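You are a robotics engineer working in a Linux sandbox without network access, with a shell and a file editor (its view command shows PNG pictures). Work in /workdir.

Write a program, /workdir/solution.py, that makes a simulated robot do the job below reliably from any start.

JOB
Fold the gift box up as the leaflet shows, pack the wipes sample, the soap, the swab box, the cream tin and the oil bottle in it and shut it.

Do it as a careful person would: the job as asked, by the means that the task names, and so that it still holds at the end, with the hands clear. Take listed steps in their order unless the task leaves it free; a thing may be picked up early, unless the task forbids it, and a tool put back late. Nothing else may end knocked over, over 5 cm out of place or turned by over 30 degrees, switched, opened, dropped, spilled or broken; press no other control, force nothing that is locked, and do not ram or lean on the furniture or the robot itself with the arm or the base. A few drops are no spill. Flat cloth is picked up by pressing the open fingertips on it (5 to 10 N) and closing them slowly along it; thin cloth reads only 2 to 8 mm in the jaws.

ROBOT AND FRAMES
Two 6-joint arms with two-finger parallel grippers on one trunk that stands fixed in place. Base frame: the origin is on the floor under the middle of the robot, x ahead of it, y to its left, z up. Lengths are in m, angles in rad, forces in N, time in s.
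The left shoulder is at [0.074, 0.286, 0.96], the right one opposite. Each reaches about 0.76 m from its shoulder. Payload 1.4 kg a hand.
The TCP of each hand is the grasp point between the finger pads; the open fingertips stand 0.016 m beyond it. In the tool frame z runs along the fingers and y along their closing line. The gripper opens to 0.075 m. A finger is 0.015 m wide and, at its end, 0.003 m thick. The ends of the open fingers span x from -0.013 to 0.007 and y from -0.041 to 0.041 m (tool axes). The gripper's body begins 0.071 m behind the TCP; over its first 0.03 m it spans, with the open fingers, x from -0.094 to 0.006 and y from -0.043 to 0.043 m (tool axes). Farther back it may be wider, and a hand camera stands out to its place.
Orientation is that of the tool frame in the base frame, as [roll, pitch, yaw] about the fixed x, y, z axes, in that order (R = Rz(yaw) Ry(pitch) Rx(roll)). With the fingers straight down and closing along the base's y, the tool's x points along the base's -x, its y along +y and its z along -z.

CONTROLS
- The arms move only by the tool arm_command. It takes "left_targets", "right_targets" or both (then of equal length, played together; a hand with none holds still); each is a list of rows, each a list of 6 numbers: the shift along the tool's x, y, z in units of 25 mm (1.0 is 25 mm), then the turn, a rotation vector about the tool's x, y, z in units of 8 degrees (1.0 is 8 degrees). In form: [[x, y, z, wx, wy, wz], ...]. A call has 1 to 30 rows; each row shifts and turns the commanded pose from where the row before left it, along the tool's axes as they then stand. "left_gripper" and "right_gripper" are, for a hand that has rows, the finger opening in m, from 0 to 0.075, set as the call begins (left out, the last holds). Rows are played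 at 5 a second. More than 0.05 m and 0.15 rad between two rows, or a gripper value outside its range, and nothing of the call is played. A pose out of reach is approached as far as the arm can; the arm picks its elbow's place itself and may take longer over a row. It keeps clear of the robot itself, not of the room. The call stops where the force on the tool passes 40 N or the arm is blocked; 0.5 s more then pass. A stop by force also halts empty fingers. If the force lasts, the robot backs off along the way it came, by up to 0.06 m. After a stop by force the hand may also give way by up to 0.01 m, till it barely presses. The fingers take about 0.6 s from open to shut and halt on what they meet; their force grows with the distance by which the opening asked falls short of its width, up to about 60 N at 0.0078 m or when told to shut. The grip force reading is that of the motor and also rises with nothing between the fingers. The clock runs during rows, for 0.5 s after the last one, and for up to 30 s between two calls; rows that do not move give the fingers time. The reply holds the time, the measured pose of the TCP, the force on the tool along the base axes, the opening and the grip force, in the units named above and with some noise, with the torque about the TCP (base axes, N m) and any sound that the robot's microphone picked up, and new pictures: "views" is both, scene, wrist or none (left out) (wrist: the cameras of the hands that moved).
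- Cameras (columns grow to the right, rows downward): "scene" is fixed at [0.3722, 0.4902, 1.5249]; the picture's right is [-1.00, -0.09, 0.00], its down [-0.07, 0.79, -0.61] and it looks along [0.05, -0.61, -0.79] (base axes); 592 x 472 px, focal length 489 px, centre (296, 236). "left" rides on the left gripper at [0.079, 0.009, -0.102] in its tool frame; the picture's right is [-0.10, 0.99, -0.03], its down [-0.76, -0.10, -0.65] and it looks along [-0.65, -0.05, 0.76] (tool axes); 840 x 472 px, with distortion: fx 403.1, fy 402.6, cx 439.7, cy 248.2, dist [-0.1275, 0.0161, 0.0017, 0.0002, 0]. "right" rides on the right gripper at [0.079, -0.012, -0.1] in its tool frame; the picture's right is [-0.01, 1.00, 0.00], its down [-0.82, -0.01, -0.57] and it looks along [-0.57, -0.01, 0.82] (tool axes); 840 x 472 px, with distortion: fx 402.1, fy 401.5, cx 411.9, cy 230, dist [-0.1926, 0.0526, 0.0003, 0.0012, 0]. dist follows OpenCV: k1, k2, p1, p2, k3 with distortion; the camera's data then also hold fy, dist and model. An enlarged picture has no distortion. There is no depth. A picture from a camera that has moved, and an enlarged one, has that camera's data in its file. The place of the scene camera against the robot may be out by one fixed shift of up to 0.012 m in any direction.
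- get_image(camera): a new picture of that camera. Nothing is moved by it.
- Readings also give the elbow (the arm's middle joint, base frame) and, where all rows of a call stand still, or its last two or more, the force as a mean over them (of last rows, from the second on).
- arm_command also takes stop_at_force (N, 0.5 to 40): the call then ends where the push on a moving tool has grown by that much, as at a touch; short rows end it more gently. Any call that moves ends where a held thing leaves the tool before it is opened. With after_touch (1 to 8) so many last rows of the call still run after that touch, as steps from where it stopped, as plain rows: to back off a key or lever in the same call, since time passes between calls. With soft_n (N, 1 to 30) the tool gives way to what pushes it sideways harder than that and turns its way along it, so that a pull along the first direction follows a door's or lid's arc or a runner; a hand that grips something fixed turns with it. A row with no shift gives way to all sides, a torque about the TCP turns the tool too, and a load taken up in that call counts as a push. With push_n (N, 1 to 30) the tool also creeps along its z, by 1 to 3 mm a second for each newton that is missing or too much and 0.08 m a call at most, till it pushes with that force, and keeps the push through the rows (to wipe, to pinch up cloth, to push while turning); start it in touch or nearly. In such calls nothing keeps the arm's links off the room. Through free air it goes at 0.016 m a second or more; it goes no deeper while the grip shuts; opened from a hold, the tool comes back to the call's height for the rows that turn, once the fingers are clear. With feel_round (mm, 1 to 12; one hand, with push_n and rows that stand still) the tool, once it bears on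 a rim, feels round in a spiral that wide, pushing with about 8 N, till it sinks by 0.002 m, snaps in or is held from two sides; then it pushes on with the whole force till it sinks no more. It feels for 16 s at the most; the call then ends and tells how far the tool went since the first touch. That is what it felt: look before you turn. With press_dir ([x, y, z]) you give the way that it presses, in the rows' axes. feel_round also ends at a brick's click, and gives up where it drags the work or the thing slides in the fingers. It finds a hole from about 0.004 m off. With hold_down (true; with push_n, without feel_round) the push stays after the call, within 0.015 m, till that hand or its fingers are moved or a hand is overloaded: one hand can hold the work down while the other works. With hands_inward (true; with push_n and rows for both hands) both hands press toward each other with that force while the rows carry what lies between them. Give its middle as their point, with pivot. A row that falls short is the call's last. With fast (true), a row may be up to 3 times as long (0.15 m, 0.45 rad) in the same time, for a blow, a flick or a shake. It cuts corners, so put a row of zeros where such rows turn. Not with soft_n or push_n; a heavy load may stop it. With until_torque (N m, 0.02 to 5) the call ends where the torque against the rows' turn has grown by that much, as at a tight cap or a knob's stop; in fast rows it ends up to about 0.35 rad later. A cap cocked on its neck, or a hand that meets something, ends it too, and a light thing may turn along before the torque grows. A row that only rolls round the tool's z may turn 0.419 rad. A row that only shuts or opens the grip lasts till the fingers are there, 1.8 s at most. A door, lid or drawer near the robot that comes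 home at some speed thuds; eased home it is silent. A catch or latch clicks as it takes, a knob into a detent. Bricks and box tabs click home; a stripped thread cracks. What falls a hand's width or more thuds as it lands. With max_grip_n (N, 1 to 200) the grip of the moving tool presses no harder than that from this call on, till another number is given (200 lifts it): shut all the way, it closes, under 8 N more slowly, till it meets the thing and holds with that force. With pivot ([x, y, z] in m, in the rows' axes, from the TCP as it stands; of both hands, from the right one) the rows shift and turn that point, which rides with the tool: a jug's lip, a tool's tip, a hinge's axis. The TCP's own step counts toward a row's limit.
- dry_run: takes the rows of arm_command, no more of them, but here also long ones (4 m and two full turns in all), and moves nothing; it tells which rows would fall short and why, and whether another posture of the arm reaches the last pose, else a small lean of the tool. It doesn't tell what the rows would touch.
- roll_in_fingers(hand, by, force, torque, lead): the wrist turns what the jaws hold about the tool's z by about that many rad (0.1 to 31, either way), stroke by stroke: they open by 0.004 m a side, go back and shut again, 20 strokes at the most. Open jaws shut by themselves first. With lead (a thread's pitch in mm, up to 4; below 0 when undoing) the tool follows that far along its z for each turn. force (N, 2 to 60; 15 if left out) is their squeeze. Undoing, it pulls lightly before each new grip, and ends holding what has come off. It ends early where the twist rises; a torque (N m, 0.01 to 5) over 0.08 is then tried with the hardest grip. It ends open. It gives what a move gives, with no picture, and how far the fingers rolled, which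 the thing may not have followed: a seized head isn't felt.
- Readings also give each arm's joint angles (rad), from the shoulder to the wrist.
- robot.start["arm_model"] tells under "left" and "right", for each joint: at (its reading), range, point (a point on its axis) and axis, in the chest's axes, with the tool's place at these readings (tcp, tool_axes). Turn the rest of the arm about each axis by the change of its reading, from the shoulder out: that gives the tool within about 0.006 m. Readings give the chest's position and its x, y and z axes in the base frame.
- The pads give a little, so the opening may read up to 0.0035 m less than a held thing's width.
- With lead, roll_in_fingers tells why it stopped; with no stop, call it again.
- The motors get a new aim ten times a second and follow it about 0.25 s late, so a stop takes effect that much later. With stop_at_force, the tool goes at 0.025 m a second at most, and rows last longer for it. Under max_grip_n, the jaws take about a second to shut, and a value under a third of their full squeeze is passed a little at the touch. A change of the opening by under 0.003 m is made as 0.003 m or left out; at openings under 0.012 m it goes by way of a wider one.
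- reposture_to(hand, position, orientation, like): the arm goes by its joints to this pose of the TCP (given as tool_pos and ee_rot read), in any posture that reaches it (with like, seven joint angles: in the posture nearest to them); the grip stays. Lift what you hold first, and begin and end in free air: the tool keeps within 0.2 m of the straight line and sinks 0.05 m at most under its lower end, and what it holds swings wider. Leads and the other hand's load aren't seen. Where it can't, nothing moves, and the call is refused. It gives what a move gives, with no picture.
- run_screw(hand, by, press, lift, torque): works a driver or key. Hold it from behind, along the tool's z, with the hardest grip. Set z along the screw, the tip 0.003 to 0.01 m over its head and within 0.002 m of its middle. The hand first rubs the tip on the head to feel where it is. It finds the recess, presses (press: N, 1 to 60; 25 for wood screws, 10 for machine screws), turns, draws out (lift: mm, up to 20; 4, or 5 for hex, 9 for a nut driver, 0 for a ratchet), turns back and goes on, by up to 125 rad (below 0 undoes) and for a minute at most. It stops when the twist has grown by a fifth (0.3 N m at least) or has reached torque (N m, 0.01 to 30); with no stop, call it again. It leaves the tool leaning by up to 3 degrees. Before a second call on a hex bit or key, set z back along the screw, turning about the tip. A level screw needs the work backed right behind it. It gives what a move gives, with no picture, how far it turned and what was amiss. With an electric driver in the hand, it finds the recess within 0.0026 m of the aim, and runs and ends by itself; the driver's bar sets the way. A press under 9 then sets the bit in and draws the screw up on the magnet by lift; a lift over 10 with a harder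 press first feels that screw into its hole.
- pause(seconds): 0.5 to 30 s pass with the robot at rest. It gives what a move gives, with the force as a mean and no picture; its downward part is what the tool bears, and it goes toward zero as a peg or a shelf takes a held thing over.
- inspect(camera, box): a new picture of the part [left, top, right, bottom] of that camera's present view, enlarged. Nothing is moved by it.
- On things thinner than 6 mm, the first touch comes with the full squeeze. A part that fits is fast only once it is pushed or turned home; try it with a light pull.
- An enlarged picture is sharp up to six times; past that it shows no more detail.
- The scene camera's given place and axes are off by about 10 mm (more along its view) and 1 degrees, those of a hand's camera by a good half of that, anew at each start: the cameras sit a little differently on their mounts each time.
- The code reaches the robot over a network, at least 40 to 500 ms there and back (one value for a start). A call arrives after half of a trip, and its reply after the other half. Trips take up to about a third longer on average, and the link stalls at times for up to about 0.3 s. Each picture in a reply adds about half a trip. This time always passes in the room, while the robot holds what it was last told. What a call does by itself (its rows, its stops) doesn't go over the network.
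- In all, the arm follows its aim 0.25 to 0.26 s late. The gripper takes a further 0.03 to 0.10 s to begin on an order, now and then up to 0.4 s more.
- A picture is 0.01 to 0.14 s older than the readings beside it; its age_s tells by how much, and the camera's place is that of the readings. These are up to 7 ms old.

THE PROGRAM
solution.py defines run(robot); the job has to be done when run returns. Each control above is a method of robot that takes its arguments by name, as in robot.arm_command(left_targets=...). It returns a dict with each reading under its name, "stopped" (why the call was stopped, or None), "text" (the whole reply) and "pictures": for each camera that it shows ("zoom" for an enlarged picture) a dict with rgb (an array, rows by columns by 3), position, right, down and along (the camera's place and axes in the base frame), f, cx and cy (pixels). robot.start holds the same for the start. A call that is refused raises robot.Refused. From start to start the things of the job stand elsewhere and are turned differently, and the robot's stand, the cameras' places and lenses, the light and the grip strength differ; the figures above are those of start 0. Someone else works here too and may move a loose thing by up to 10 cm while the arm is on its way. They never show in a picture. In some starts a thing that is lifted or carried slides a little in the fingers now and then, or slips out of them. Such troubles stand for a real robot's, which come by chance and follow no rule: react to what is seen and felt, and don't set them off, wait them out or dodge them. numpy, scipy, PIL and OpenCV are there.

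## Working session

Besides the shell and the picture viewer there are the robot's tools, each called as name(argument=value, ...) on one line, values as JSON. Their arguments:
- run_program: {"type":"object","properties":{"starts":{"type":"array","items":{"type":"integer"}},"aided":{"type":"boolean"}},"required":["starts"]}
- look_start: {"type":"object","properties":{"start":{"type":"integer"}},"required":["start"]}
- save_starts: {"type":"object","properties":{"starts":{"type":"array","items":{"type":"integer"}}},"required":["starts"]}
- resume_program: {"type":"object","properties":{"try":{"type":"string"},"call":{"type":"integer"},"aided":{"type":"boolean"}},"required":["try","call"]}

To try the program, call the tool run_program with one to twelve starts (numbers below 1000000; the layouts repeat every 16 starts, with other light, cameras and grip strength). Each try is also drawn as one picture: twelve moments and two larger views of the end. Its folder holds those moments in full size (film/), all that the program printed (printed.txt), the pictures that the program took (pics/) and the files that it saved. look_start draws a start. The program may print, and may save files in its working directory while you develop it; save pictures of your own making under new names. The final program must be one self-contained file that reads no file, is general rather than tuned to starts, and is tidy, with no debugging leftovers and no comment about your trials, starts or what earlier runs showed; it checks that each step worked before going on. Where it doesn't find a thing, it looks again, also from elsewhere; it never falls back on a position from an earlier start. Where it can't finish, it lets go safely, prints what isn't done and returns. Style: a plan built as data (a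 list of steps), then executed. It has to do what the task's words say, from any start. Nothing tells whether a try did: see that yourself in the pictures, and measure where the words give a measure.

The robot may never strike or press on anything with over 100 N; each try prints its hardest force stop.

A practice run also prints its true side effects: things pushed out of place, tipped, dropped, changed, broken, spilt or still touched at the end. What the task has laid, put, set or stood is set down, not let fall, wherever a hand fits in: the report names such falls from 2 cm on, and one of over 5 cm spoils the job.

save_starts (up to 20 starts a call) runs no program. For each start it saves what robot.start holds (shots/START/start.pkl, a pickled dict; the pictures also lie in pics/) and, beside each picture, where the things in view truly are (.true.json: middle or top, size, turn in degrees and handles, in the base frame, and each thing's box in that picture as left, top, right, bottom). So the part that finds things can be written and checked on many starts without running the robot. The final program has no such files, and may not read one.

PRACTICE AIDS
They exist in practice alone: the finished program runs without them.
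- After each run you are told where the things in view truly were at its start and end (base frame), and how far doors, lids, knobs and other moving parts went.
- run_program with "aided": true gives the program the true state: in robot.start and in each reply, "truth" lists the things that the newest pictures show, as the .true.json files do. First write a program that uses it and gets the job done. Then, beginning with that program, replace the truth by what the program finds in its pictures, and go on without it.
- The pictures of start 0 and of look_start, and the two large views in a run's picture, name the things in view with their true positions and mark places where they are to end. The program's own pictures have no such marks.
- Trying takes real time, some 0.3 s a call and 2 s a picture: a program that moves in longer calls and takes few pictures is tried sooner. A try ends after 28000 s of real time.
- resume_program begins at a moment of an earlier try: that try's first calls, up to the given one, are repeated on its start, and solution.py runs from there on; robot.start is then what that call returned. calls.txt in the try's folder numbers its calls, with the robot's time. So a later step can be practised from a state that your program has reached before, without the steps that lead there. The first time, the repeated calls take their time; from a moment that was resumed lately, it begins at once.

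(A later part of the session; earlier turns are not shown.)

```bash
cd /workdir && cat src/d_view.py src/e_room.py src/g_job.py
```

```text
# ---------------------------------------------------------------- pictures

def sample(image, pixels, outside=np.nan):
    flat = np.nan_to_num(pixels, nan=-9).reshape(-1, pixels.shape[-2], 2).astype(np.float32)
    values = cv2.remap(image, flat, None, cv2.INTER_LINEAR, borderValue=(outside,) * 3)
    return values.reshape(pixels.shape[:-1] + image.shape[2:])


class View:
    """A picture with its camera. `given` is the pose that came with it, `pose` the corrected one."""

    def __init__(self, picture, hand=None, read=None):
        self.hand, self.read, self.rgb = hand, read, np.asarray(picture['rgb'], np.uint8)
        self.given = at(*np.multiply(picture['position'], 1000))
        axes = np.array([picture['right'], picture['down'], picture['along']]).T
        self.given[:3, :3] = Rotation.from_matrix(axes).as_matrix()
        self.pose = self.given
        self.focal = np.array([picture['f'], picture.get('fy', picture['f'])])
        self.centre = np.array([picture['cx'], picture['cy']]) - .5
        self.distortion = np.array(picture.get('dist', np.zeros(5)), float)

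    def project(self, points, pose=None):
        """Pixels of the points; NaN for those that the lens does not cover."""
        pose = self.pose if pose is None else pose
        local = (points - pose[:3, 3]) @ pose[:3, :3]
        depth = np.where(local[..., 2] > norm(local[..., :2]) / 1.7, local[..., 2], np.nan)
        x, y = local[..., 0] / depth, local[..., 1] / depth
        k1, k2, p1, p2, k3 = self.distortion
        r2 = x * x + y * y
        gain = 1 + r2 * (k1 + r2 * (k2 + r2 * k3))
        bent = [x * gain + 2 * p1 * x * y + p2 * (r2 + 2 * x * x), y * gain + p1 * (r2 + 2 * y * y) + 2 * p2 * x * y]
        return np.stack(bent, -1) * self.focal + self.centre

    def log_colours(self, blur=.8):
        return np.log(cv2.GaussianBlur(self.rgb.astype(np.float32), (0, 0), blur) + 25)

    def pinkness(self):
        return self.log_colours() @ np.float32([1, -2, 1])

    def brightness(self):
        return self.log_colours().mean(2)


# The table is mapped in square cells.
CELL = 5
MAP_CORNER = np.array([-50, -650])
MAP_XY = MAP_CORNER + CELL * np.stack(np.meshgrid(np.arange(200), np.arange(290), indexing='ij'), -1)


def cells_of(points):
    cells = np.clip(np.rint((points[..., :2] - MAP_CORNER) / CELL).astype(int), 0, np.array(MAP_XY.shape[:2]) - 1)
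    return cells[..., 0], cells[..., 1]


def from_above(view, image, height, outside=np.nan):
    """The image as it falls on the map's cells at that height."""
    return sample(image, view.project(np.dstack([MAP_XY, np.full(MAP_XY.shape[:2], height)])), outside)


def find_blank(view, height, yaws=range(-180, 180, 3)):
    """Rough x, y and yaw of the flat blank, and the share of it that shows."""
    pink, bright = (from_above(view, image, height) for image in (view.pinkness(), view.brightness()))
    lit = bright > np.nanpercentile(bright, 80) - .55
    if lit.sum() < 500:
        return np.zeros(3), 0
    middle = (np.percentile(pink[lit], 15) + np.percentile(pink[lit], 97)) / 2
    votes = np.where(lit, np.clip((pink - middle) / .1, -1, 1), 0).astype(np.float32)
    best = np.zeros(3), 0
    for yaw in yaws:
        corners = BLANK @ rz(yaw)[:2, :2].T / CELL + 64
        stencil = cv2.fillPoly(np.zeros((129, 129), np.float32), [np.rint(corners[:, ::-1]).astype(np.int32)], 1)
        rim = cv2.dilate(stencil, np.ones((9, 9), np.uint8)) - stencil
        match = cv2.filter2D(votes, -1, (stencil - rim) / (stencil + rim).sum(), borderType=cv2.BORDER_CONSTANT)
        if match.max() > best[1]:
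            best = np.r_[MAP_XY.reshape(-1, 2)[match.argmax()], yaw].astype(float), match.max()
    return best


def camera_on_blank(view, guess):
    """The camera's pose in the frame of the flat blank and its covariance, or None if it is unclear."""
    points, normals = along_edges(BLANK, 5, 2)
    points[:, 2] = 2 * HALF_BOARD
    pink, bright, pose = view.pinkness(), view.brightness(), guess
    for reach in (40, 30, 20, 12, 8, 5, 4):
        pixels = view.project(points, pose)
        way = view.project(points + np.cross([0, 0, 1], normals), pose) - pixels
        out = np.c_[-way[:, 1], way[:, 0]] / norm(way)[:, None]
        steps = np.arange(-reach - 3, reach + 3.1, .25)
        values = sample(pink, pixels[:, None] + out[:, None] * steps[:, None])
        drop = np.nan_to_num(sum(values[:, 12 - k:len(steps) - 12 - k] - values[:, 12 + k:len(steps) - 12 + k]
                                 for k in (3, 6, 9)) / 3)
        edge = pixels + out * steps[12 + drop.argmax(1), None]
        good = (drop.max(1) > .1) & (sample(bright, edge + out * 12) > sample(bright, edge - out * 4) - .55)
        if good.sum() < 50:
            return None

        def misfit(change):
            found = np.nan_to_num(view.project(points[good], pose @ from_vector(change)) - edge[good])
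            return np.r_[(found * out[good]).sum(1), change * .03]

        fit = least_squares(misfit, np.zeros(6), loss='cauchy', f_scale=reach / 6, max_nfev=15)
        pose = pose @ from_vector(fit.x)
    if np.median(np.abs(fit.fun)) > .7:
        return None
    return pose, inv(fit.jac.T @ fit.jac) * 1.5 ** 2


OPEN_TIPS = np.array([[-38.7, 6, 0], [38.7, 6, 0]])


def find_fingertips(views):
    """The pixels of the two open fingertips in these pictures of one hand camera; NaN where unclear."""
    tips = np.full((2, 2), np.nan)
    for i, (u, v) in enumerate(np.rint(np.nan_to_num(views[0].project(OPEN_TIPS, inv(views[0].read) @ views[0].given)))):
        patches = [cv2.getRectSubPix(view.rgb, (120, 100), (u - .5, v + 9.5)).mean(2) for view in views]
        patch = cv2.GaussianBlur(np.median([patch / patch.mean() for patch in patches], 0), (0, 0), .7)
        level, _ = cv2.threshold(np.uint8(patch / patch.max() * 255), 0, 1, cv2.THRESH_OTSU)
        _, labels = cv2.connectedComponents(np.uint8(patch / patch.max() * 255 <= level))
        if labels[-1].any():
            rows, columns = np.nonzero(labels == np.bincount(labels[-1][labels[-1] > 0]).argmax())
            top = rows < rows.min() + 4
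            if rows.min() > 2 and 12 < top.sum() < 50:
                tips[i] = u - 60 + columns[top].mean(), v - 40 + rows.min() - .5
    return tips


def calibrate(arms, sightings, place, height):
    """Fits the arms' errors, the blank's place and the table's height to (view, pose, covariance)s."""
    play = np.diag([.8, .8, .8, .15, .15, .15]) ** 2
    stacks, tips = {}, {}
    for hand in HANDS:
        own = [(view.read, view.given, inv(pose), inv(np.linalg.cholesky(covariance + play)))
               for view, pose, covariance in sightings if view.hand == hand]
        if own:
            stacks[hand] = [np.array(column) for column in zip(*own)]
            views = [view for view, _, _ in sightings if view.hand == hand]
            tips[hand] = views[0], find_fingertips(views)

    def misfit(values):
        blank = at(*(place[:2] + values[36:38]), height + values[39]) @ rz(place[2] + values[38])
        parts = [values[36:] / 30]
        for hand, errors in zip(HANDS, values[:36].reshape(2, 18)):
            arms[hand].errors = errors * Arm.ERROR_SPREAD
            parts.append(errors)
            if hand in stacks:
                read, given, seen, weight = stacks[hand]
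                off = to_vector(seen @ inv(blank) @ arms[hand].true_camera(read, given))
                parts.append((weight @ off[..., None]).ravel())
                view, pixels = tips[hand]
                camera = inv(view.read) @ view.given @ from_vector(arms[hand].errors[12:])
                parts.append(np.nan_to_num(view.project(OPEN_TIPS, camera) - pixels).ravel())
        return np.concatenate(parts)

    values = least_squares(misfit, np.zeros(40), loss='soft_l1', f_scale=2, max_nfev=25).x
    misfit(values)
    return place + values[36:39], height + values[39]
# ---------------------------------------------------------------- the room

FINGER_HEIGHTS, FINGER_THICKNESS = [0, 12, 25, 42, 68], [2.5, 3.7, 5, 10, 22]
TALLEST = 320


def finger_width(height):
    return 12 + .91 * height


def hand_points(opening):
    """Points on the hull of the hand."""
    fingers = [(side * min(43, opening / 2 + thickness), 6 - share * finger_width(z), z)
               for z, thickness in zip(FINGER_HEIGHTS, FINGER_THICKNESS) for side in (-1, 1) for share in (0, .5, 1)]
    return np.array([*fingers, *product((-43, 0, 43), (-94, -44, 6), (87, 125)),
                     *product((-30, 30), (-74, -14), (165, 215)), *product((-18, 18), (65, 100), (108, 140))])


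def grown(image, margin):
    size = 2 * round(margin / CELL) + 1
    return cv2.dilate(image.astype(np.float32), cv2.getStructuringElement(cv2.MORPH_ELLIPSE, (size, size)))


def stamp(image, points, value):
    corners = np.rint((points[:, :2] - MAP_CORNER)[:, ::-1] / CELL).astype(np.int32)
    return cv2.fillPoly(image, [corners], float(value))


def empty_map():
    return np.zeros(MAP_XY.shape[:2], np.float32)


def distance_to(mask):
    return np.minimum(cv2.distanceTransform(np.uint8(~mask), cv2.DIST_L2, 3), 99) * CELL


class Relief:
    """Tells how far points are from the things that stand on the table."""

    def __init__(self, table, heights):
        beside = np.array([distance_to(heights > z) for z in range(0, 400, 10)]) ** 2
        squares = np.minimum(beside, 80 ** 2)
        for layers in range(1, 9):
            np.minimum(squares[layers:], beside[:-layers] + (10 * layers - 10) ** 2, out=squares[layers:])
        self.table, self.gaps = table, np.sqrt(squares)

    def gap(self, points):
        layer = np.clip((points[..., 2] - self.table) // 10, 0, len(self.gaps) - 1).astype(int)
        return self.gaps[(layer, *cells_of(points))]


def in_sight(view, hand_poses, points):
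    """Which of the points the hand camera of this view would show, clear of the open fingers."""
    local = carry(inv(hand_poses), points)
    camera = inv(view.read) @ view.given
    return sample(unmasked(view), view.project(local, camera), 0) > .5


def unmasked(view, opening=75):
    """An image that is 0 where a hand camera sees its own fingers."""
    mask = np.ones(view.rgb.shape[:2], np.float32)
    for side in (-1, 1):
        finger = np.array([(side * (opening / 2 + x), y, z) for z, thickness in ((-5, 3), (42, 10), (68, 22), (85, 24))
                           for x in (-5, thickness + 5) for y in (10, 2 - finger_width(z))])
        pixels = view.project(finger, inv(view.read) @ view.given)
        cv2.fillConvexPoly(mask, cv2.convexHull(pixels[~np.isnan(pixels[:, 0])].astype(np.int32)), 0)
    return mask


def behind_trunk(camera, points):
    """Which of the points the robot's trunk hides from a camera at this place."""
    hidden = np.zeros(points.shape[:-1], bool)
    for height in (825, 890):
        cross = points + (camera - points) * ((height - points[..., 2:]) / (camera[2] - points[..., 2:]))
        hidden |= (cross[..., 0] < 180) & (np.abs(cross[..., 1]) < 390) & (camera[2] > height)
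    return hidden


def shadowed(camera, points, balls):
    """Which of the points an arm hides from a camera at this place."""
    rays = (points - camera) / norm(points - camera)[:, None]
    along = (balls - camera) @ rays.T
    aside = np.sqrt(np.maximum(norm(balls - camera)[..., None] ** 2 - along ** 2, 0))
    return ((aside < BALL_RADII[:, None] + 15) & (along > 0) & (along < norm(points - camera))).any(-2)


def shrunk(mask, margin):
    return grown(~mask, margin) == 0


def bare_table(view, table, known):
    """Per cell: 1 where the view shows the colour of the known table cells, 0 where not, NaN where it is blind."""
    colours = view.log_colours(1.5)
    if view.hand:
        colours[unmasked(view) == 0] = np.nan
    colours = from_above(view, colours, table)
    colours[behind_trunk(view.pose[:3, 3], np.dstack([MAP_XY, empty_map() + table]))] = np.nan
    seen = ~np.isnan(colours[..., 0])
    if (seen & known).sum() < 150:
        return empty_map() + np.nan
    colours -= np.median(colours[seen & known], 0)
    light = colours.mean(2)
    alike = (norm(colours - light[..., None]) < .05) & (light > -.45) & (light < .22)
    return np.where(seen, alike, np.nan).astype(np.float32)


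def map_room(views, table, blank):
    """Where the table is, and how tall things stand on it, as far as the views prove."""
    rim = (grown(blank, 45) - grown(blank, 15)) > 0
    votes = np.array([bare_table(view, table, rim) for view in views])
    looks = (~np.isnan(votes)).sum(0)
    bare = grown(shrunk(np.nansum(votes, 0) > .4 * looks, 5), 5) > 0
    covered = grown(blank, 10) > 0
    _, labels = cv2.connectedComponents(np.uint8(grown(shrunk(bare & (looks > 1) | covered, 15), 15)))
    near = (labels == np.median(labels[blank > 0])) & bare
    top = stamp(empty_map(), cv2.convexHull(np.float32(MAP_XY[near]))[:, 0], 1) > 0
    things = grown(shrunk(shrunk(top, 10) & ~bare & ~covered & (looks > 0), 5), 5) > 0
    heights = np.where(things, TALLEST, 0).astype(np.float32)
    for height in (200, 140, 100, 60, 35):
        seen_through = empty_map()
        for view, vote in zip(views, votes):
            eye = view.pose[:3, 3] - [0, 0, table]
            if eye[2] > height + 30:
                ground = eye[:2] + (MAP_XY - eye[:2]) * eye[2] / (eye[2] - height)
                seen_through += (bare & (vote == 1))[cells_of(ground)]
        heights[things & (seen_through > 0)] = height
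    count, labels, stats, _ = cv2.connectedComponentsWithStats(np.uint8(things))
    for label in range(1, count):
        if stats[label, cv2.CC_STAT_AREA] * CELL ** 2 > 12000 and MAP_XY[labels == label, 0].mean() > 480:
            large = np.maximum.accumulate(labels == label, 0)
            heights[large] = TALLEST
    heights[(looks == 0) & (MAP_XY[..., 0] > 260) & ~covered] = 170
    return distance_to(~top) - distance_to(top), heights
# ---------------------------------------------------------------- the worker

PARKED = {'left': np.array([60., 5, 5, 80, 0, 0]), 'right': np.array([-60., 5, 5, 80, 0, 0])}
LADEN_HAND = np.r_[hand_points(75), [[0, -38, 0], [0, 0, 0], [0, 38, 0]]]


class Worker:
    """Knows where things are, and moves the arms among them."""

    def __init__(self, robot):
        self.driver = Driver(robot)
        self.arms = {hand: Arm(hand) for hand in HANDS}
        self.chance = np.random.default_rng(0)
        self.lenses = {hand: View(robot.start['pictures'][hand], hand, self.driver.read(hand)) for hand in HANDS}
        self.scene_fix = np.eye(4)
        self.scene_place = View(robot.start['pictures']['scene']).given[:3, 3]
        self.table = 740.
        self.place = None
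        self.angles = dict(FLAT)
        self.loose = {}
        self.trim = {}
        self.fixed = empty_map()
        self.support = empty_map()

    @property
    def box(self):
        return self.on_table(self.place)

    def on_table(self, places):
        return at(places[..., 0], places[..., 1], self.table) @ rz(places[..., 2])

    def gift_heights(self, but=None):
        heights = empty_map()
        for name, place in self.loose.items():
            if name != but:
                stamp(heights, carry(self.on_table(place), GIFTS[name].corners), GIFTS[name].size[2])
        return heights

    def relief(self, but=None):
        heights = np.maximum(self.fixed, self.gift_heights(but))
        if self.place is not None:
            points = carry(self.box, box_points(self.angles))
            raised = empty_map()
            np.maximum.at(raised, cells_of(points), points[:, 2] - self.table)
            heights = np.maximum(heights, cv2.morphologyEx(raised, cv2.MORPH_CLOSE, np.ones((5, 5))))
        return Relief(self.table, heights)

    def picture(self, camera):
        reply = self.driver.robot.get_image(camera=camera)
        if camera == 'scene':
            return self.corrected(View(reply['pictures'][camera]))
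        read = read_pose(reply, camera) if camera + '_tool_pos' in reply else self.driver.read(camera)
        return self.corrected(View(reply['pictures'][camera], camera, read))

    def corrected(self, view):
        view.pose = self.arms[view.hand].true_camera(view.read, view.given) if view.hand else self.scene_fix @ view.given
        return view

    def room_for(self, hand, joints, other_joints, relief):
        """The least gap between the arm and the room, the trunk or the other arm."""
        arm, balls = self.arms[hand], arm_balls(hand, joints)
        hull = carry(arm.mount() @ hand_pose(hand, joints + arm.errors[:6]), LADEN_HAND)
        return np.min([relief.gap(hull).min(-1) - 8, hull[..., 2].min(-1) - self.table,
                       relief.gap(balls[..., OF_FOREARM, :]).min(-1) - 45, trunk_room(balls),
                       arms_apart(balls, arm_balls(OTHER[hand], other_joints)) - 10], 0)

    def route(self, hand, goal):
        """Joint angles along a free way to the goal."""
        start, other, relief = self.driver.joints(hand), self.driver.joints(OTHER[hand]), self.relief()
        wanted = min(30, self.room_for(hand, np.array([start, goal]), other, relief).min() - 1)
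        shares = np.linspace(0, 1, 13)[1:, None]
        for count, spread in ((1, 0), (60, 12), (200, 30)):
            vias = (start + goal) / 2 + self.chance.normal(0, spread, (count, 1, 6))
            vias = vias[(joint_room(vias[:, 0]) > 2) | (count == 1)]
            ways = np.concatenate([start + (vias - start) * shares, vias + (goal - vias) * shares], 1)
            lack = np.maximum(wanted - self.room_for(hand, ways, other, relief).min(1), 0)
            if lack.min() == 0:
                break
        return ways[np.argmin(100 * lack + norm(np.diff(ways, axis=1)).sum(1))]

    def rows_along(self, hand, way):
        """Rows that follow the joint angles in strides as long as allowed."""
        way = np.r_[[self.driver.joints(hand)], way]
        fine = np.array([np.interp(np.linspace(0, 1, 241), np.linspace(0, 1, len(way)), joint) for joint in way.T]).T
        poses = hand_pose(hand, fine)
        steps = to_vector(inv(poses[:-1]) @ poses[1:])
        effort = np.r_[0, np.maximum(norm(steps[:, :3]) / 36, norm(steps[:, 3:]) / 7).cumsum()]
        marks = np.linspace(0, effort[-1], int(effort[-1]) + 2)[1:-1]
        return self.driver.rows_through(hand, [*poses[np.searchsorted(effort, marks)], poses[-1]], 46, 8.5)

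    def travel(self, hand, goal, opening=75, settle=0):
        rows = self.rows_along(hand, self.route(hand, goal))
        self.driver.play(hand, rows + rows[-1:] * settle, opening)

    def take_watch(self, hand, points, by_camera=True):
        """Moves a hand to where its camera sees the points, if asked, and where it hides few from the scene camera."""
        outward = 1 if hand == 'left' else -1
        joints = self.chance.uniform([-80, -35, -35, 35, -45, -110], [80, 45, 45, 84, 45, 110], (2500, 6))
        joints = np.r_[joints, [PARKED[hand], self.driver.joints(hand)]]
        poses = hand_pose(hand, joints)
        aside = outward * (poses[:, 1, 3] - points[:, 1].mean())
        keep = (poses[:, 2, 3] > self.table + 150) & (aside > (-60 if by_camera else 150))
        keep[keep] = self.room_for(hand, joints[keep], self.driver.joints(OTHER[hand]), self.relief()) > 30
        keep[-2] = True
        joints, poses, aside = joints[keep], poses[keep], aside[keep]
        cost = shadowed(self.scene_place, points, arm_balls(hand, joints)).mean(1)
        cost += np.abs(joints - self.driver.joints(hand)).max(1) / 500 - np.minimum(aside, 250) / 2000
        if by_camera:
            cost += norm(poses[:, :3, 3] - points.mean(0)) / 700 - 1.5 * in_sight(self.lenses[hand], poses, points).mean(1)
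        if cost.argmin() < len(cost) - 1 or not keep[-1] or self.driver.opening(hand) < 72:
            self.travel(hand, joints[cost.argmin()], settle=2)

    def spot_blank(self):
        """Finds the blank roughly, by the scene camera or else by looking round with the hands."""
        self.fixed = np.where(MAP_XY[..., 0] < 480, 150, TALLEST).astype(np.float32)
        area = np.array(list(product(range(200, 600, 90), range(-100, 500, 90), [self.table])))
        for hand in HANDS:
            self.take_watch(hand, area, by_camera=False)
        finds = [find_blank(self.picture('scene'), self.table)]
        for hand, y in (('left', 300), ('left', 100), ('right', 0)):
            if max(share for _, share in finds) > .6:
                break
            self.take_watch(hand, area[np.abs(area[:, 1] - y) < 200])
            finds.append(find_blank(self.picture(hand), self.table))
        self.place, share = max(finds, key=lambda find: find[1])
        if share < .3:
            raise Mishap('the flat box is not to be seen')

    def blank_cells(self):
        return stamp(empty_map(), carry(self.box, np.pad(BLANK, ((0, 0), (0, 1)))), 1)

    def sight_blank(self, hand, count, heights, share):
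        """Takes pictures of the blank from postures that differ as much as they can."""
        self.travel(OTHER[hand], PARKED[OTHER[hand]])
        low, high = [-350, -300, heights[0], -180, 0, -180], [350, 400, heights[1], 180, 50, 180]
        x, y, z, way, lean, roll = self.chance.uniform(low, high, (40000, 6)).T
        poses = self.box @ at(x, y, z) @ rz(way) @ ry(lean) @ rz(roll)
        poses = poses[joint_room(self.arms[hand].joints(poses)) > 4]
        poses = poses[self.room_for(hand, self.arms[hand].joints(poses), PARKED[OTHER[hand]], self.relief()) > 30]
        shown = in_sight(self.lenses[hand], poses, carry(self.box, along_edges(BLANK, 30, 4)[0])).mean(1)
        merit = np.minimum(shown, share) - norm(poses[:, :2, 3] - self.place[:2]) / 3000
        joints = self.arms[hand].joints(poses[np.argsort(-merit)[:max(20, len(poses) // 8)]])
        taken = [joints_for(hand, view.read) for view, _, _ in self.sightings if view.hand == hand]
        chosen = []
        for _ in range(min(count, len(joints))):
            apart = norm((joints[:, None] - np.array(taken + chosen or [joints.mean(0)])) * [1, 1, 1, 1.5, 2, .7]).min(1)
            chosen.append(joints[apart.argmax() if taken or chosen else apart.argmin()])
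        while chosen:
            self.travel(hand, chosen.pop(np.abs(np.array(chosen) - self.driver.joints(hand)).max(1).argmin()), settle=2)
            self.note_blank(self.picture(hand))

    def note_blank(self, view):
        self.views.append(view)
        found = camera_on_blank(view, inv(self.box) @ view.pose)
        if found:
            self.sightings.append((view, *found))
            self.place, self.table = calibrate(self.arms, self.sightings, self.place, self.table)

    def map_room(self):
        self.support, self.fixed = map_room([self.corrected(view) for view in self.views], self.table, self.blank_cells())

    def survey(self):
        self.spot_blank()
        self.fixed[self.blank_cells() > 0] = 0
        self.sightings, self.views = [], []
        for hand in HANDS:
            self.sight_blank(hand, 5, (120, 300), .65)
            outward = 1 if hand == 'left' else -1
            for y in (250, 380):
                area = np.array(list(product(range(-150, 250, 70), outward * np.arange(y - 120, y + 121, 60), [0])))
                self.take_watch(hand, area + carry(self.box, [[0, 50, 0]]))
                self.views.append(self.picture(hand))
        self.map_room()
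        for hand in reversed(HANDS):
            self.sight_blank(hand, 5, (45, 130), .45)
        self.map_room()

    def follow(self, move, keys, opening):
        poses = [self.arms[move.hand].command(at(*self.trim[move.hand]) @ key.pose, key.force, key.moment) for key in keys]
        self.driver.play(move.hand, self.driver.rows_through(move.hand, poses, move.stride, move.swing), opening, move.squeeze)

    def do(self, move, frame):
        hand, arm, keys = move.hand, self.arms[move.hand], [key.placed(frame) for key in move.keys]
        if move.arrive:
            self.trim[hand] = np.zeros(3)
            self.travel(hand, arm.joints(keys[0].pose), move.opening)
        else:
            self.follow(move, keys, move.opening)
        for _ in range(move.trims):
            lack = (keys[-1].pose - arm.true_pose(self.driver.read(hand)))[:3, 3]
            if norm(lack) > 1.5:
                self.trim[hand] += np.clip(lack, -8, 8)
                self.follow(move, keys[-1:] * 2, None)
        if move.wait:
            self.driver.wait(move.wait)
        if move.holds and not move.holds[0] < self.driver.opening(move.hand) < move.holds[1]:
            raise Mishap('the fingers do not hold what they should')

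    def perform(self, moves, frame):
        """Makes the moves, after taking the other arm out of the way of the first hand."""
        hand = moves[0].hand
        poses = frame @ np.array([key.pose for move in moves if move.hand == hand for key in move.keys])
        other = arm_balls(OTHER[hand], self.driver.joints(OTHER[hand]))
        if arms_apart(arm_balls(hand, self.arms[hand].joints(poses)), other).min() < 60 or (
                other[0, 2] < self.table + 190 and all(move.hand == hand for move in moves)):
            self.travel(OTHER[hand], PARKED[OTHER[hand]])
        for move in moves:
            self.do(move, frame)
```

```bash
cd /workdir && cat src/h_plan.py dev/harness.py dev/feas.py dev/o dev/build dev/zooms.py dev/calls.py dev/mock.py
```

```text
# ---------------------------------------------------------------- finding a way

@dataclass
class Ways:
    """The ways to do a knack: moves from `work` and, if there are any, one of the `holds` by the other hand.

    The knack moves the panel `moved` with all that hangs on it; the panels in `rests` need the table under them.
    """
    work: list
    holds: list = ()
    moved: str = None
    rests: tuple = ()


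def variants(knack, *choices):
    return [knack(*choice) for choice in product(*choices)]


def sampled(moves):
    """Keys that stand for the moves, and the hand's hull at each."""
    keys, hulls, opening = [], [], 75
    for move in moves:
        opening = np.mean(move.holds) if move.holds else opening if move.opening is None else move.opening
        for key in move.keys:
            hull = carry(key.pose, hand_points(opening))
            if not keys or key is move.keys[-1] and np.any(key.force) or norm(hull - hulls[-1]).max() > (
                    12 if key is move.keys[-1] else 50):
                keys.append(key)
                hulls.append(hull)
    return keys, np.array(hulls)


HAND_BLOCKS = np.array([[[0, -44, 150], [43, 50, 63]], [[0, 55, 124], [18, 46, 17]], [[0, -32, 74], [30, 38, 13]]])


def clears_box(moves, points):
    """Whether the body of the hand stays off the table and off these points of the box."""
    keys, hulls = sampled(moves)
    local = carry(inv(np.array([key.pose for key in keys])), points)
    touched = (np.abs(local[:, :, None] - HAND_BLOCKS[:, 0]) < HAND_BLOCKS[:, 1] + 5).all(-1).any()
    return not touched and hulls[:, hand_points(0)[:, 2] > 60, 2].min() > 8


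def cheapest_ways(usable, toll):
    """Costs of sliding the box from the first place of a grid to each, and the node before each on the way.

    `usable` tells for each grip at which places it works; the nodes of an added last layer are the box let go.
    """
    nodes = np.arange(usable.size + toll.size).reshape(-1, *toll.shape)
    gripped, free = nodes[:-1][usable], np.broadcast_to(nodes[-1], usable.shape)[usable]
    links = [(free, gripped, np.full(len(free), 300.)), (gripped, free, np.ones(len(free)))]
    for step in product((-1, 0, 1), (-1, 0, 1), (-1, 0, 1) if toll.shape[2] > 1 else (0,)):
        both = usable & np.roll(usable, step, (1, 2, 3))
        links.append((np.roll(nodes[:-1], step, (1, 2, 3))[both], nodes[:-1][both],
                      np.broadcast_to(toll, both.shape)[both] + 20 * norm(step)))
    starts, ends, costs = (np.concatenate(column) for column in zip(*links))
    graph = csr_matrix((costs, (starts, ends)), (nodes.size, nodes.size))
    totals, before = dijkstra(graph, indices=usable.size, return_predecessors=True)
    return totals[usable.size:], before


class Planner(Worker):
    """Picks the way to do a knack, and first shifts the box or the gifts where there is no room for any."""

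    def margins(self, moves, frames, relief):
        """For the moves made in each of the frames: the leeway, roughly in degrees, and the arm's balls."""
        hand, (keys, hulls) = moves[0].hand, sampled(moves)
        joints = self.arms[hand].joints(frames[:, None] @ np.array([key.pose for key in keys]))
        margin, balls = joint_room(joints).min(1) - 3, np.zeros(joints.shape[:2] + (len(BALL_RADII), 3))
        live = margin > 0
        if live.any():
            turns = np.swapaxes(frames[live, :3, :3], 1, 2)
            aims = strained(hand, joints[live], [key.force for key in keys] @ turns, [key.moment for key in keys] @ turns)
            balls[live] = arm_balls(hand, joints[live])
            margin[live] = np.min([
                margin[live], joint_room(aims).min(1), trunk_room(balls[live]).min(1) / 2 - 5,
                relief.gap(carry(frames[live], hulls.reshape(-1, 3))).min(1) / 2 - 2,
                relief.gap(balls[live][:, :, OF_FOREARM]).min((1, 2)) / 2 - 25], 0)
        return margin, balls

    def best_ways(self, ways, frames, relief):
        """For each frame, the greatest leeway and the moves that have it."""
        still = box_points(self.angles, [name for name in PANELS if not hangs_on(name, ways.moved)])
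        holds = [(hold, *self.margins(hold[0], frames, relief)) for hold in ways.holds if clears_box(hold[0], still)]
        found = [(np.full(len(frames), -1.), None)]
        for moves in filter(lambda moves: clears_box(moves, still), ways.work):
            margin, balls = self.margins(moves, frames, relief)
            if not ways.holds:
                found.append((margin, moves))
            for (hold, let_go), its_margin, its_balls in holds:
                both = np.minimum(margin, its_margin)
                live = both > 0
                if hold[0].hand != moves[0].hand and live.any():
                    apart = np.c_[arms_apart(balls[live], its_balls[live, -1:]), arms_apart(balls[live, 1:2], its_balls[live])]
                    both[live] = np.minimum(both[live], apart.min(1))
                    found.append((both, moves[:2] + hold + moves[2:] + let_go))
        margins = np.array([margin for margin, _ in found])
        footing = self.support[cells_of(carry(frames, box_points(FLAT, ('floor', *ways.rests))))].min(1)
        return np.minimum(margins.max(0), footing / 2 + 6), [found[i][1] for i in margins.argmax(0)]

    def grips(self):
        """Knacks that take hold of the box and slide it along a way, and whether they can turn it."""
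        walls = [name for name in ('left side', 'right side') if self.angles[name] > 60]
        if self.angles['inner wall'] > 80:
            walls.append('front wall')
        if walls:
            return [partial(slide_box, self.angles, *choice) for choice in product(walls, HANDS, SPINS)], True
        return [partial(drag_blank, *choice) for choice in product(HANDS, (-40, 50, 150), (0, 90, 180, 270))], False

    def slide_for(self, ways, relief):
        """Moves that slide the box to or toward a place where one of the ways works, and its poses on the way."""
        grips, turning = self.grips()
        steps = [np.fft.fftfreq(count, 1 / count) * step for count, step in ((27, 20), (41, 20), (36 if turning else 1, 10))]
        places = self.place + np.stack(np.meshgrid(*steps, indexing='ij'), -1)
        free = (np.abs(places[..., :2] - [370, 140]) < [170, 310]).all(-1) | (norm(places - self.place) < 30)
        frames, points = self.on_table(places), box_points(self.angles)
        placed = carry(frames[free], points[::4])
        room = np.min([relief.gap(placed).min(1) - 15, np.where(points[::4, 2] > 70, placed[..., 0] - 205, 99).min(1),
                       self.support[cells_of(carry(frames[free], [points.mean(0), [0, 0, 0]]))].min(1) - 50], 0)
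        toll = np.zeros(free.shape)
        toll[free] = 60 * (distance_to(self.gift_heights() > 0)[cells_of(placed)].min(1) < 15) - 5 * np.minimum(room, 0)
        free[free] = room >= min(0, room[0] - 3)
        grips = [grip for grip in grips if clears_box(grip([at()]), points)]
        usable = np.zeros((len(grips), *free.shape), bool)
        for i, grip in enumerate(grips):
            usable[i][free] = self.margins(grip([at()]), frames[free], relief)[0] > 2
        costs, before = cheapest_ways(usable, toll)
        frames, order = frames.reshape(-1, 4, 4), np.argsort(costs)[1:np.isfinite(costs).sum()]
        node, best = None, np.inf
        for first in range(0, len(order), 250):
            some = order[first:first + 250]
            if costs[some[0]] > best:
                break
            margin = self.best_ways(ways, frames[some], relief)[0]
            rating = np.where(margin > 1.5, costs[some] + 50 * np.maximum(7 - margin, 0), np.inf)
            if rating.min() < best:
                node, best = usable.size + some[rating.argmin()], rating.min()
        if node is None:
            raise Mishap('there is no room for it')
        path = [node]
        while before[path[0]] != usable.size:
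            path.insert(0, before[path[0]])
        leg = np.array(path[:np.argmax(np.array(path) >= usable.size)])
        way = frames[leg % free.size]
        return grips[leg[0] // free.size](list(inv(self.box) @ way)), way

    def make_room(self, points):
        """Puts aside the gifts that lie near these points, and tells whether there were any."""
        near = [name for name, place in self.loose.items() if GIFTS[name].gap(carry(inv(self.on_table(place)), points)).min() < 9]
        for name in near:
            self.put_aside(name, points[points[:, 2] < self.table + 60])
        return bool(near)

    def takes(self, name):
        """The ways to take a gift, each with its leeway."""
        relief, frame = self.relief(but=name), self.on_table(self.loose[name])
        spins = range(0, 360, 30 if GIFTS[name].size[0] == GIFTS[name].size[1] else 180)
        grasps = product(HANDS, spins, (0, -12, 12, -24, 24))
        rated = [(self.margins(take(GIFTS[name], *grasp), frame[None], relief)[0][0], grasp) for grasp in grasps]
        return [grasp for margin, grasp in sorted(rated, key=lambda way: abs(way[1][2]) / 4 - min(way[0], 8)) if margin > 0]

    def put_aside(self, name, keep_off):
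        gift, relief = GIFTS[name], self.relief(but=name)
        places = self.chance.uniform([200, -600, -180], [620, 600, 180], (6000, 3))
        swept = empty_map()
        swept[cells_of(keep_off)] = 1
        places = places[(self.support[cells_of(places)] > 45) & (distance_to(swept > 0)[cells_of(places)] > 65)]
        frames = self.on_table(places)
        clear = relief.gap(carry(frames, np.r_[along_edges(gift.corners[:, :2], 20, 1)[0], [[0, 0, 0]]])).min(1)
        merit = norm(places[:, :2] - [370, 120]) - .5 * norm(places[:, :2] - self.loose[name][:2]) + 4 * np.minimum(clear, 30)
        for grasp in self.takes(name):
            good = (self.margins(put(gift, *grasp), frames, relief)[0] > 5) & (clear > 12)
            if good.any():
                place = places[good][merit[good].argmax()]
                self.perform(take(gift, *grasp), self.on_table(self.loose.pop(name)))
                self.perform(put(gift, *grasp), self.on_table(place))
                self.loose[name] = place
                return
        raise Mishap(f'the {name} is in the way and cannot be put aside')

    def prepare(self, make_ways):
        """The moves of a way that works, once all has been shifted for it."""
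        for _ in range(12):
            ways, relief = make_ways(self.angles), Relief(self.table, self.fixed)
            (margin,), (moves,) = self.best_ways(ways, self.box[None], relief)
            moves, way = (moves, self.box[None]) if margin > 0 else self.slide_for(ways, relief)
            swept = carry(self.box, sampled(moves)[1].reshape(-1, 3))
            if margin <= 0:
                swept = np.r_[swept, carry(way, box_points(self.angles)).reshape(-1, 3)]
            if not self.make_room(swept):
                if margin > 0:
                    return moves
                self.perform(moves, self.box)
                self.place = np.r_[way[-1, :2, 3], atan2(way[-1, 1, 0], way[-1, 0, 0])]
            self.look()
        raise Mishap('the box does not come to a good place')
import sys,pickle,glob,time,os
sys.path.insert(0,'/workdir/dev')
import sol
from sol import *
np.set_printoptions(precision=1,suppress=True,linewidth=170)
TRUE={n:'gift box '+{'flap':'lid flap','left wing':'left lid wing','right wing':'right lid wing'}.get(n,n) for n in FLAT}
SH={n:''.join(w[0] for w in n.split()) if ' ' in n else n for n in FLAT}
def P(*a):
    with open('out.txt','a') as f: print(*a,file=f)
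def load(run):
    out=[]
    with open(glob.glob(f'/workdir/runs/{run}*/log.pkl')[0],'rb') as f:
        while True:
            try: out.append(pickle.load(f))
            except EOFError: return out
def tr(d):
    s=' '.join(f"{SH[k]}={d[v]['now']:.0f}" for k,v in TRUE.items() if v in d and abs(d[v]['now'])>1.5); b=d.get('gift box')
    return (f"box {np.round(np.array(b['centre'])*1000).astype(int)} {b['yaw']:.0f} "+(f"tilt {b['tilt']} " if b['tilt'] else '') if b else '')+s
class Tap:
    def __init__(s,robot,n=0):
        s.r=robot; s.start=robot.start; s.Refused=robot.Refused; s.n=n; s.truth={}; s.note('start',{},robot.start)
    def note(s,name,kw,r):
        for t in r.get('truth') or []: s.truth[t['name']]=dict(t,_n=s.n)
        with open('log.pkl','ab') as f: pickle.dump(dict(n=s.n,name=name,kw=kw,r=dict(r)),f)
    def __getattr__(s,name):
        if name.startswith('__'): raise AttributeError(name)
        def f(**kw):
            r=getattr(s.r,name)(**kw); s.n+=1; s.note(name,kw,r); return r
        return f
def save(w,tag=''):
    t=w.driver.robot; w.driver.robot=None; w.driver.reply=dict(w.driver.reply)
    pickle.dump((w.__dict__,t.truth),open(f'ck{t.n}.pkl','wb')); w.driver.robot=t; P('ck',t.n,tag,'t',w.driver.reply['clock'])
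def ck(run,n=None,cls=None):
    f=sorted(glob.glob(f'/workdir/runs/{run}*/ck{n or "*"}.pkl'),key=os.path.getmtime)[0]
    w=object.__new__(cls or Worker); w.__dict__,w.truth0=pickle.load(open(f,'rb')); return w
def restore(robot,run,n,cls=None):
    w=ck(run,n,cls); w.driver.robot=Tap(robot,n); w.driver.robot.truth={**w.truth0,**({} if hasattr(type(robot),'mock') else w.driver.robot.truth)}; return w

def true_place(T):
    b=T['gift box']; c=np.array(b['centre'])*1000; yaw=b['yaw']
    v=[]
    for k in ('front wall','back wall','left side','right side'):
        t=T.get(TRUE[k])
        if t and t.get('_n')==b.get('_n'):
            d=np.array(t['pivot'])*1000-c; h=PANELS[k].hinge; v.append((wrap(atan2(d[1],d[0])-atan2(h[1],h[0])-yaw),norm(np.array(h))**2))
    if v: yaw+=np.clip(sum(a*b for a,b in v)/(sum(b for a,b in v)+80**2),-.5,.5)
    return at(c[0],c[1],0)@rz(yaw)
class Aided(Planner):
    mock=False
    def anchor(s): 
        T=true_place(s.driver.robot.truth); s.fix=at(*s.place[:2])@rz(s.place[2])@inv(T)
    def zoom(s,pts):
        v=s.scene0; u=v.project(carry(s.box,pts)); lo,hi=u.min(0)-14,u.max(0)+14
        return s.driver.robot.inspect(camera='scene',box=[int(max(0,lo[0])),int(max(0,lo[1])),int(min(v.rgb.shape[1],hi[0])),int(min(v.rgb.shape[0],hi[1]))])
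    def sync(s):
        T=s.driver.robot.truth; B=s.fix@true_place(T); s.place=np.r_[B[:2,3],atan2(B[1,0],B[0,0])]
        s.angles={k:T[v]['now'] if v in T else 0 for k,v in TRUE.items()}
    def track(s,*names):
        if s.mock: return
        r=s.zoom(box_points(s.angles)); s.sync()
        miss=[n for n in names if TRUE[n] not in [t['name'] for t in r['truth']]]
        if miss: s.zoom(np.r_[box_points(s.angles,names),[[0,0,0]]]); s.sync()
    def say(s,hand,tag='',key=None):
        d=s.driver; r=d.reply; H=inv(s.box)@s.arms[hand].true_pose(d.read(hand)); F=-s.box[:3,:3].T@r.get(hand+'_mean force',r[hand+'_ft_force'])
        extra=[l for l in r['text'].split('\n') if l and not l.startswith(('left_','right_','clock','chest','left joints','right joints'))]
        e='' if key is None else f"d{np.round(H[:3,3]-key.pose[:3,3]).astype(int)} {norm(to_vector(inv(H)@key.pose)[3:]):.0f}deg"
        T=d.robot.truth; now={k:T[v]['now'] for k,v in TRUE.items() if v in T}; last=getattr(s,'_last',{}); b=T['gift box']; now['box']=(*np.round(np.array(b['centre'])*1000).astype(int).tolist(),int(b['yaw']),b['tilt'])
        ch=[k for k in now if k not in last or np.abs(np.subtract(now[k],last[k])).max()>1.1]; s._last={**last,**{k:now[k] for k in ch}}
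        P(d.robot.n,tag,hand[0],e,'F',np.round(F).astype(int),f"o{d.opening(hand):.1f} g{r[hand+'_grip_force']:.0f}",*[f"{SH[k]}={now[k]:.0f}" if k!='box' else now[k] for k in ch if last or k=='box' or abs(now[k])>1],*extra)
    names=(); shots=()
    def look(s): s.track(*s.names)
    def do(s,m,frame):
        s.i+=1
        if s.mock: m.holds=None
        try: super().do(m,frame)
        finally:
            if not s.mock and not m.arrive: s.say(m.hand,s.i,m.keys[-1].placed(inv(s.box)@frame))
        if s.i in s.shots and not s.mock: s.zoom(box_points(s.angles))
    def perform(s,moves,frame):
        s.i=-1; super().perform(moves,frame)
    def slide_for(s,*a):
        t=time.time(); m,way=super().slide_for(*a); P('slide',m[0].hand,s.place,'->',way[-1,:2,3],round(atan2(way[-1,1,0],way[-1,0,0])),f'{time.time()-t:.0f}s'); return m,way
    def put_aside(s,name,k):
        super().put_aside(name,k); P('aside',name,s.loose[name])
    def knack(s,make,names=(),shots=(),**k):
        s.names=names; s.look(); moves=s.prepare(make); s.views=s.sightings=[]; save(s,'ready')
        s.shots=shots; s.perform(moves,s.box); s.shots=(); fake(s,**k); s.look(); save(s,tr(s.driver.robot.truth))
def resume(robot,run,n,cls=Aided):
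    w=restore(robot,run,n,cls)
    if not hasattr(w,'fix'): w.anchor(); w.scene0=View(load(run)[0]['r']['pictures']['scene'])
    w.mock=hasattr(type(robot),'mock'); w._last={}; w.trim={}
    if not getattr(w,'loose',None) and w.support.max()<=1:
        top=w.support>0; w.support=distance_to(~top)-distance_to(top); w.loose={}
        for n in GIFTS:
            T=item(w,n)[0]; w.loose[n]=np.r_[T[:2,3],atan2(T[1,0],T[0,0])]
        w.fixed[(w.fixed<TALLEST)&(MAP_XY[...,1]<300)]=0
    if w.mock: robot.put(w); w.sync()
    return w
def item(w,name):
    t=w.driver.robot.truth[name]; c=np.array(t['centre'])*1000
    return at(z=w.table)@w.fix@at(c[0],c[1])@rz(t['yaw']),np.array(t['size'])*1000
SP=(0,180)
def fake(w,**k):
    if w.mock: w.angles.update({n:k[s] for n,s in SH.items() if s in k})
import sys; sys.path.insert(0,'/workdir/dev')
from harness import *
XS=np.arange(240,520,30); YS=np.arange(0,420,50); AS=np.arange(-180,180,15)
PL=np.array(list(product(XS,YS,AS)),float)
def bare():
    w=object.__new__(Planner); w.arms={h:Arm(h) for h in HANDS}; w.table=735.; w.fixed=empty_map(); w.support=empty_map()+100; w.loose={}; return w
def region(w,ways,A):
    w.angles=A; return w.best_ways(ways,w.on_table(PL),Relief(w.table,w.fixed))[0].reshape(len(XS),len(YS),len(AS))
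def head(): print(' '*14,' '.join(f'{v:3d}'[-3:] for v in AS))
def show(n,R,ymin=80,xmax=400,least=2): print(f'{n:14}',' '.join(f'{v:3d}' for v in (R>least)[XS<=xmax][:,YS>=ymin].sum((0,1))))
def xy(R):
    for i in range(len(XS))[::-1]: print(XS[i],' '.join(f'{R[i,j].max():3.0f}@{AS[R[i,j].argmax()]:<4d}' if R[i,j].max()>0 else '   .    ' for j in range(len(YS))[::-1]))
    print('   ',' '.join(f'{y:5d}   ' for y in YS[::-1]))
def holds(spots,headings,leans,press):
    return variants(lambda h,p,a,l,s:hold_down(h,*p,leaning(a,l,s),press),HANDS,spots,headings,leans,(0,90,180,270))
#!/bin/bash
cd /workdir/runs; for d in $(ls -d * | tail -${1:-1}); do echo "== $d"; sed -E 's/ +/ /g; s/\[ /[/g; s/ \]/]/g' $d/out.txt | grep -E "${2:-.}"; done
#!/bin/bash
cd /workdir; python - <<'P'
import glob
open('dev/sol.py','w').write('\n\n'.join(open(f).read() for f in sorted(glob.glob('src/*.py'))))
P
import sys,glob,cv2,numpy as np
run=sys.argv[1]; n=int(sys.argv[2]) if len(sys.argv)>2 else 4
fs=sorted(glob.glob(f'/workdir/runs/{run}*/pics/*zoom*.png'))[-n:]
ims=[cv2.imread(f) for f in fs]; W=520 if n>2 else 700
ims=[cv2.resize(i,(W,int(W*i.shape[0]/i.shape[1])),interpolation=cv2.INTER_AREA) for i in ims]; H=max(i.shape[0] for i in ims)
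ims=[cv2.putText(np.pad(i,((0,H-i.shape[0]),(0,0),(0,0))),f.split('/')[-1],(5,15),0,.5,(0,255,255)) for i,f in zip(ims,fs)]
c=2 if n<=4 else 3
while len(ims)%c: ims.append(ims[0]*0)
cv2.imwrite('/tmp/z.png',np.vstack([np.hstack(ims[i:i+c]) for i in range(0,len(ims),c)]))
import sys; sys.path.insert(0,'/workdir/dev')
from harness import *
run,a,b=sys.argv[1],int(sys.argv[2]),int(sys.argv[3]); w=ck(run,None,Aided); T=dict(w.truth0)
for e in load(run):
    for t in e['r'].get('truth') or []: T[t['name']]=dict(t,_n=e['n'])
    if a<=e['n']<=b and e['name']=='arm_command':
        h='left' if 'left_targets' in e['kw'] else 'right'; r=e['r']; B=at(z=w.table)@w.fix@true_place(T); H=inv(B)@w.arms[h].true_pose(read_pose(r,h)); o=r[h+'_opening']*500
        print(e['n'],h[0],len(e['kw'][h+'_targets']),'tips',*np.round(carry(H,[[-o,0,0],[o,0,0]])).astype(int),'F',np.round(-B[:3,:3].T@r[h+'_ft_force']).astype(int),f"g{r[h+'_grip_force']:.0f}",tr(T))
"""kinematic stand-in for the robot: python mock.py [start]"""
import sys,os,runpy,json,glob
sys.path.insert(0,'/workdir/dev')
from base import *
def truth(n):
    tt={}
    for f in glob.glob(f'/workdir/shots/{n}/**/*.true.json',recursive=True):
        j=json.load(open(f)); j=j if isinstance(j,list) else j.get('things',j)
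        for t in j: tt[t['name']]=t
    return tt
class Mock:
    mock=True
    class Refused(Exception): pass
    def __init__(s,n):
        s.start=pickle.load(open(f'/workdir/shots/{n}/start.pkl','rb')); s.start['truth']=list(truth(n).values()); s.r=dict(s.start)
        s.K={h:Kin(s.start,h) for h in HANDS}; s.cmd={h:read_pose(s.r,h) for h in HANDS}; s.q={h:s.K[h].at for h in HANDS}; s.t=0; s.n=0
    def arm_command(s,**k):
        r=dict(s.r,text='',stopped=None,pictures={})
        for h in HANDS:
            rows=k.get(h+'_targets')
            if rows is None: continue
            assert 1<=len(rows)<=30
            for w in rows:
                w=np.array(w); assert np.linalg.norm(w[:3])<=2 and np.radians(np.linalg.norm(w[3:])*8)<=.15,w
                s.cmd[h]=s.cmd[h]@pose(w[:3]*.025,rv(np.radians(w[3:]*8))); s.q[h],e=s.K[h].ik(s.cmd[h],s.q[h]); assert e<3e-3,(h,e,s.q[h])
            n=len(rows); r[h+'_tool_pos']=list(s.cmd[h][:3,3]); r[h+'_ee_rot']=list(Rot.from_matrix(s.cmd[h][:3,:3]).as_euler('xyz')); r[h+'_joint angles']=list(np.insert(s.q[h],2,0))
            if h+'_gripper' in k: r[h+'_opening']=k[h+'_gripper']
        s.t+=n*.2+.8; s.n+=1; r['clock']=s.t; s.r=r; return r
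    def dry_run(s,**k): return dict(text='every row is in reach')
    def inspect(s,**k): return dict(text='')
    def get_image(s,camera):
        p=dict(s.start['pictures'][camera])
        if camera!='scene':
            D=s.cmd[camera]@inv(read_pose(s.start,camera))
            p['position']=D[:3,:3]@p['position']+D[:3,3]
            for k in ('right','down','along'): p[k]=D[:3,:3]@p[k]
        return dict(s.r,pictures={camera:p})
    def pause(s,**k): s.t+=k['seconds']; return s.r
    def put(s,w):
        import sol
        for h in HANDS:
            T=w.driver.commanded[h]@inv(sol.TOOL_TO_HAND); T[:3,3]/=1000; s.cmd[h]=T; s.q[h]=np.array(w.driver.reply[h+'_joint angles'])[[0,1,3,4,5,6]]
        s.r=dict(w.driver.reply)
if __name__=='__main__':
    os.makedirs('/tmp/mock',exist_ok=True); os.chdir('/tmp/mock'); os.system('rm -f log.pkl out.txt'); import atexit; atexit.register(lambda:os.system('cat out.txt'))
    m=Mock(int(sys.argv[1]) if len(sys.argv)>1 else 0); runpy.run_path('/workdir/solution.py')['run'](m); print('ok',m.n,'calls',round(m.t),'s')
```

```bash
cd /workdir && dev/o 1 && python dev/calls.py 049 235 252 && python dev/zooms.py 049 4
```

```text
== 049_start11
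ck 235 ready t 646.9
237 1 r d[-3 -2 0] 1deg F [1 1 0] o45.7 g0 fw=49 wt=5 iw=62 ls=80 lfe=70 lbe=93 rs=77 rfe=87 rbe=93 (386, 179, 733, -10, 0)
239 3 l d[-1 4 -1] 1deg F [0 0 -17] o0.0 g38
240 4 r d[-1 2 2] 0deg F [2 4 -3] o45.7 g0 fw=80 wt=7 iw=72 lfe=92
241 5 r d[-1 6 7] 2deg F [1 3 -6] o45.9 g1 fw=91 lfe=109 rfe=92
242 6 r d[-2 10 14] 3deg F [-1 3 -19] o46.1 g2 wt=13 iw=82 lfe=113 rs=79 rfe=94
244 7 r d[-1 2 8] 1deg F [2 7 -21] o30.4 g28 fw=90 wt=11 iw=107 lfe=90 rs=81 rfe=90
245 8 r d[-1 5 12] 1deg F [1 6 -15] o23.1 g30 wt=18 iw=116 rs=84
247 9 r d[0 4 14] 2deg F [0 2 -10] o15.0 g34 wt=34 iw=122 rs=86
249 10 r d[-2 2 -2] 0deg F [-1 -3 -1] o35.9 g0 fw=52 wt=15 iw=69 lfe=80 rs=81
250 11 l d[-3 -2 -3] 1deg F [0 0 -1] o0.0 g38 rfe=87
ck 251 box [386 179 733] -10 fw=52 wt=15 iw=69 ls=80 lfe=79 lbe=93 rs=81 rfe=87 rbe=93 t 673.6
236 r 3 tips [  -1 -150   56] [  -1 -119   89] F [-1  0  0] g0 box [386 179 733] -10 fw=49 wt=5 iw=62 ls=80 lfe=70 lbe=93 rs=77 rfe=87 rbe=93
237 r 2 tips [  -3 -143   33] [  -3 -111   66] F [1 1 0] g0 box [386 179 733] -10 fw=49 wt=5 iw=62 ls=80 lfe=70 lbe=93 rs=77 rfe=87 rbe=93
238 l 1 tips [-2 69 61] [-2 69 61] F [1 0 0] g38 box [386 179 733] -10 fw=49 wt=5 iw=62 ls=80 lfe=70 lbe=93 rs=77 rfe=87 rbe=93
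239 l 10 tips [ 0 28  2] [ 0 28  2] F [  0   0 -17] g38 box [386 179 733] -10 fw=49 wt=5 iw=62 ls=80 lfe=70 lbe=93 rs=77 rfe=87 rbe=93
240 r 7 tips [ -2 -72  34] [ -1 -40  68] F [ 2  4 -3] g0 box [386 179 733] -10 fw=80 wt=7 iw=72 ls=80 lfe=92 lbe=93 rs=77 rfe=87 rbe=93
241 r 10 tips [ -1 -69  37] [ -1 -29  59] F [ 1  3 -6] g1 box [386 179 733] -10 fw=91 wt=8 iw=72 ls=80 lfe=109 lbe=93 rs=77 rfe=92 rbe=93
242 r 21 tips [ -2 -73  30] [ -2 -30  45] F [  0   3 -19] g2 box [386 179 733] -10 fw=91 wt=13 iw=82 ls=80 lfe=113 lbe=93 rs=79 rfe=94 rbe=93
244 r 4 tips [ -1 -66  28] [ -1 -37  37] F [  1   6 -20] g28 box [386 179 733] -10 fw=90 wt=11 iw=107 ls=80 lfe=90 lbe=93 rs=81 rfe=90 rbe=93
245 r 5 tips [ -1 -64  30] [ -1 -42  34] F [  0   4 -16] g30 box [386 179 733] -10 fw=90 wt=18 iw=116 ls=80 lfe=90 lbe=93 rs=84 rfe=90 rbe=93
247 r 6 tips [ -1 -64  31] [ -1 -49  31] F [ -1   1 -11] g34 box [386 179 733] -10 fw=90 wt=34 iw=122 ls=80 lfe=90 lbe=93 rs=86 rfe=90 rbe=93
249 r 10 tips [  -3 -127   89] [ -3 -92  89] F [-1 -3 -1] g0 box [386 179 733] -10 fw=52 wt=15 iw=69 ls=80 lfe=80 lbe=93 rs=81 rfe=90 rbe=93
250 l 9 tips [-3 68 59] [-3 68 59] F [ 0  0 -1] g38 box [386 179 733] -10 fw=52 wt=15 iw=69 ls=80 lfe=79 lbe=93 rs=81 rfe=87 rbe=93
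```

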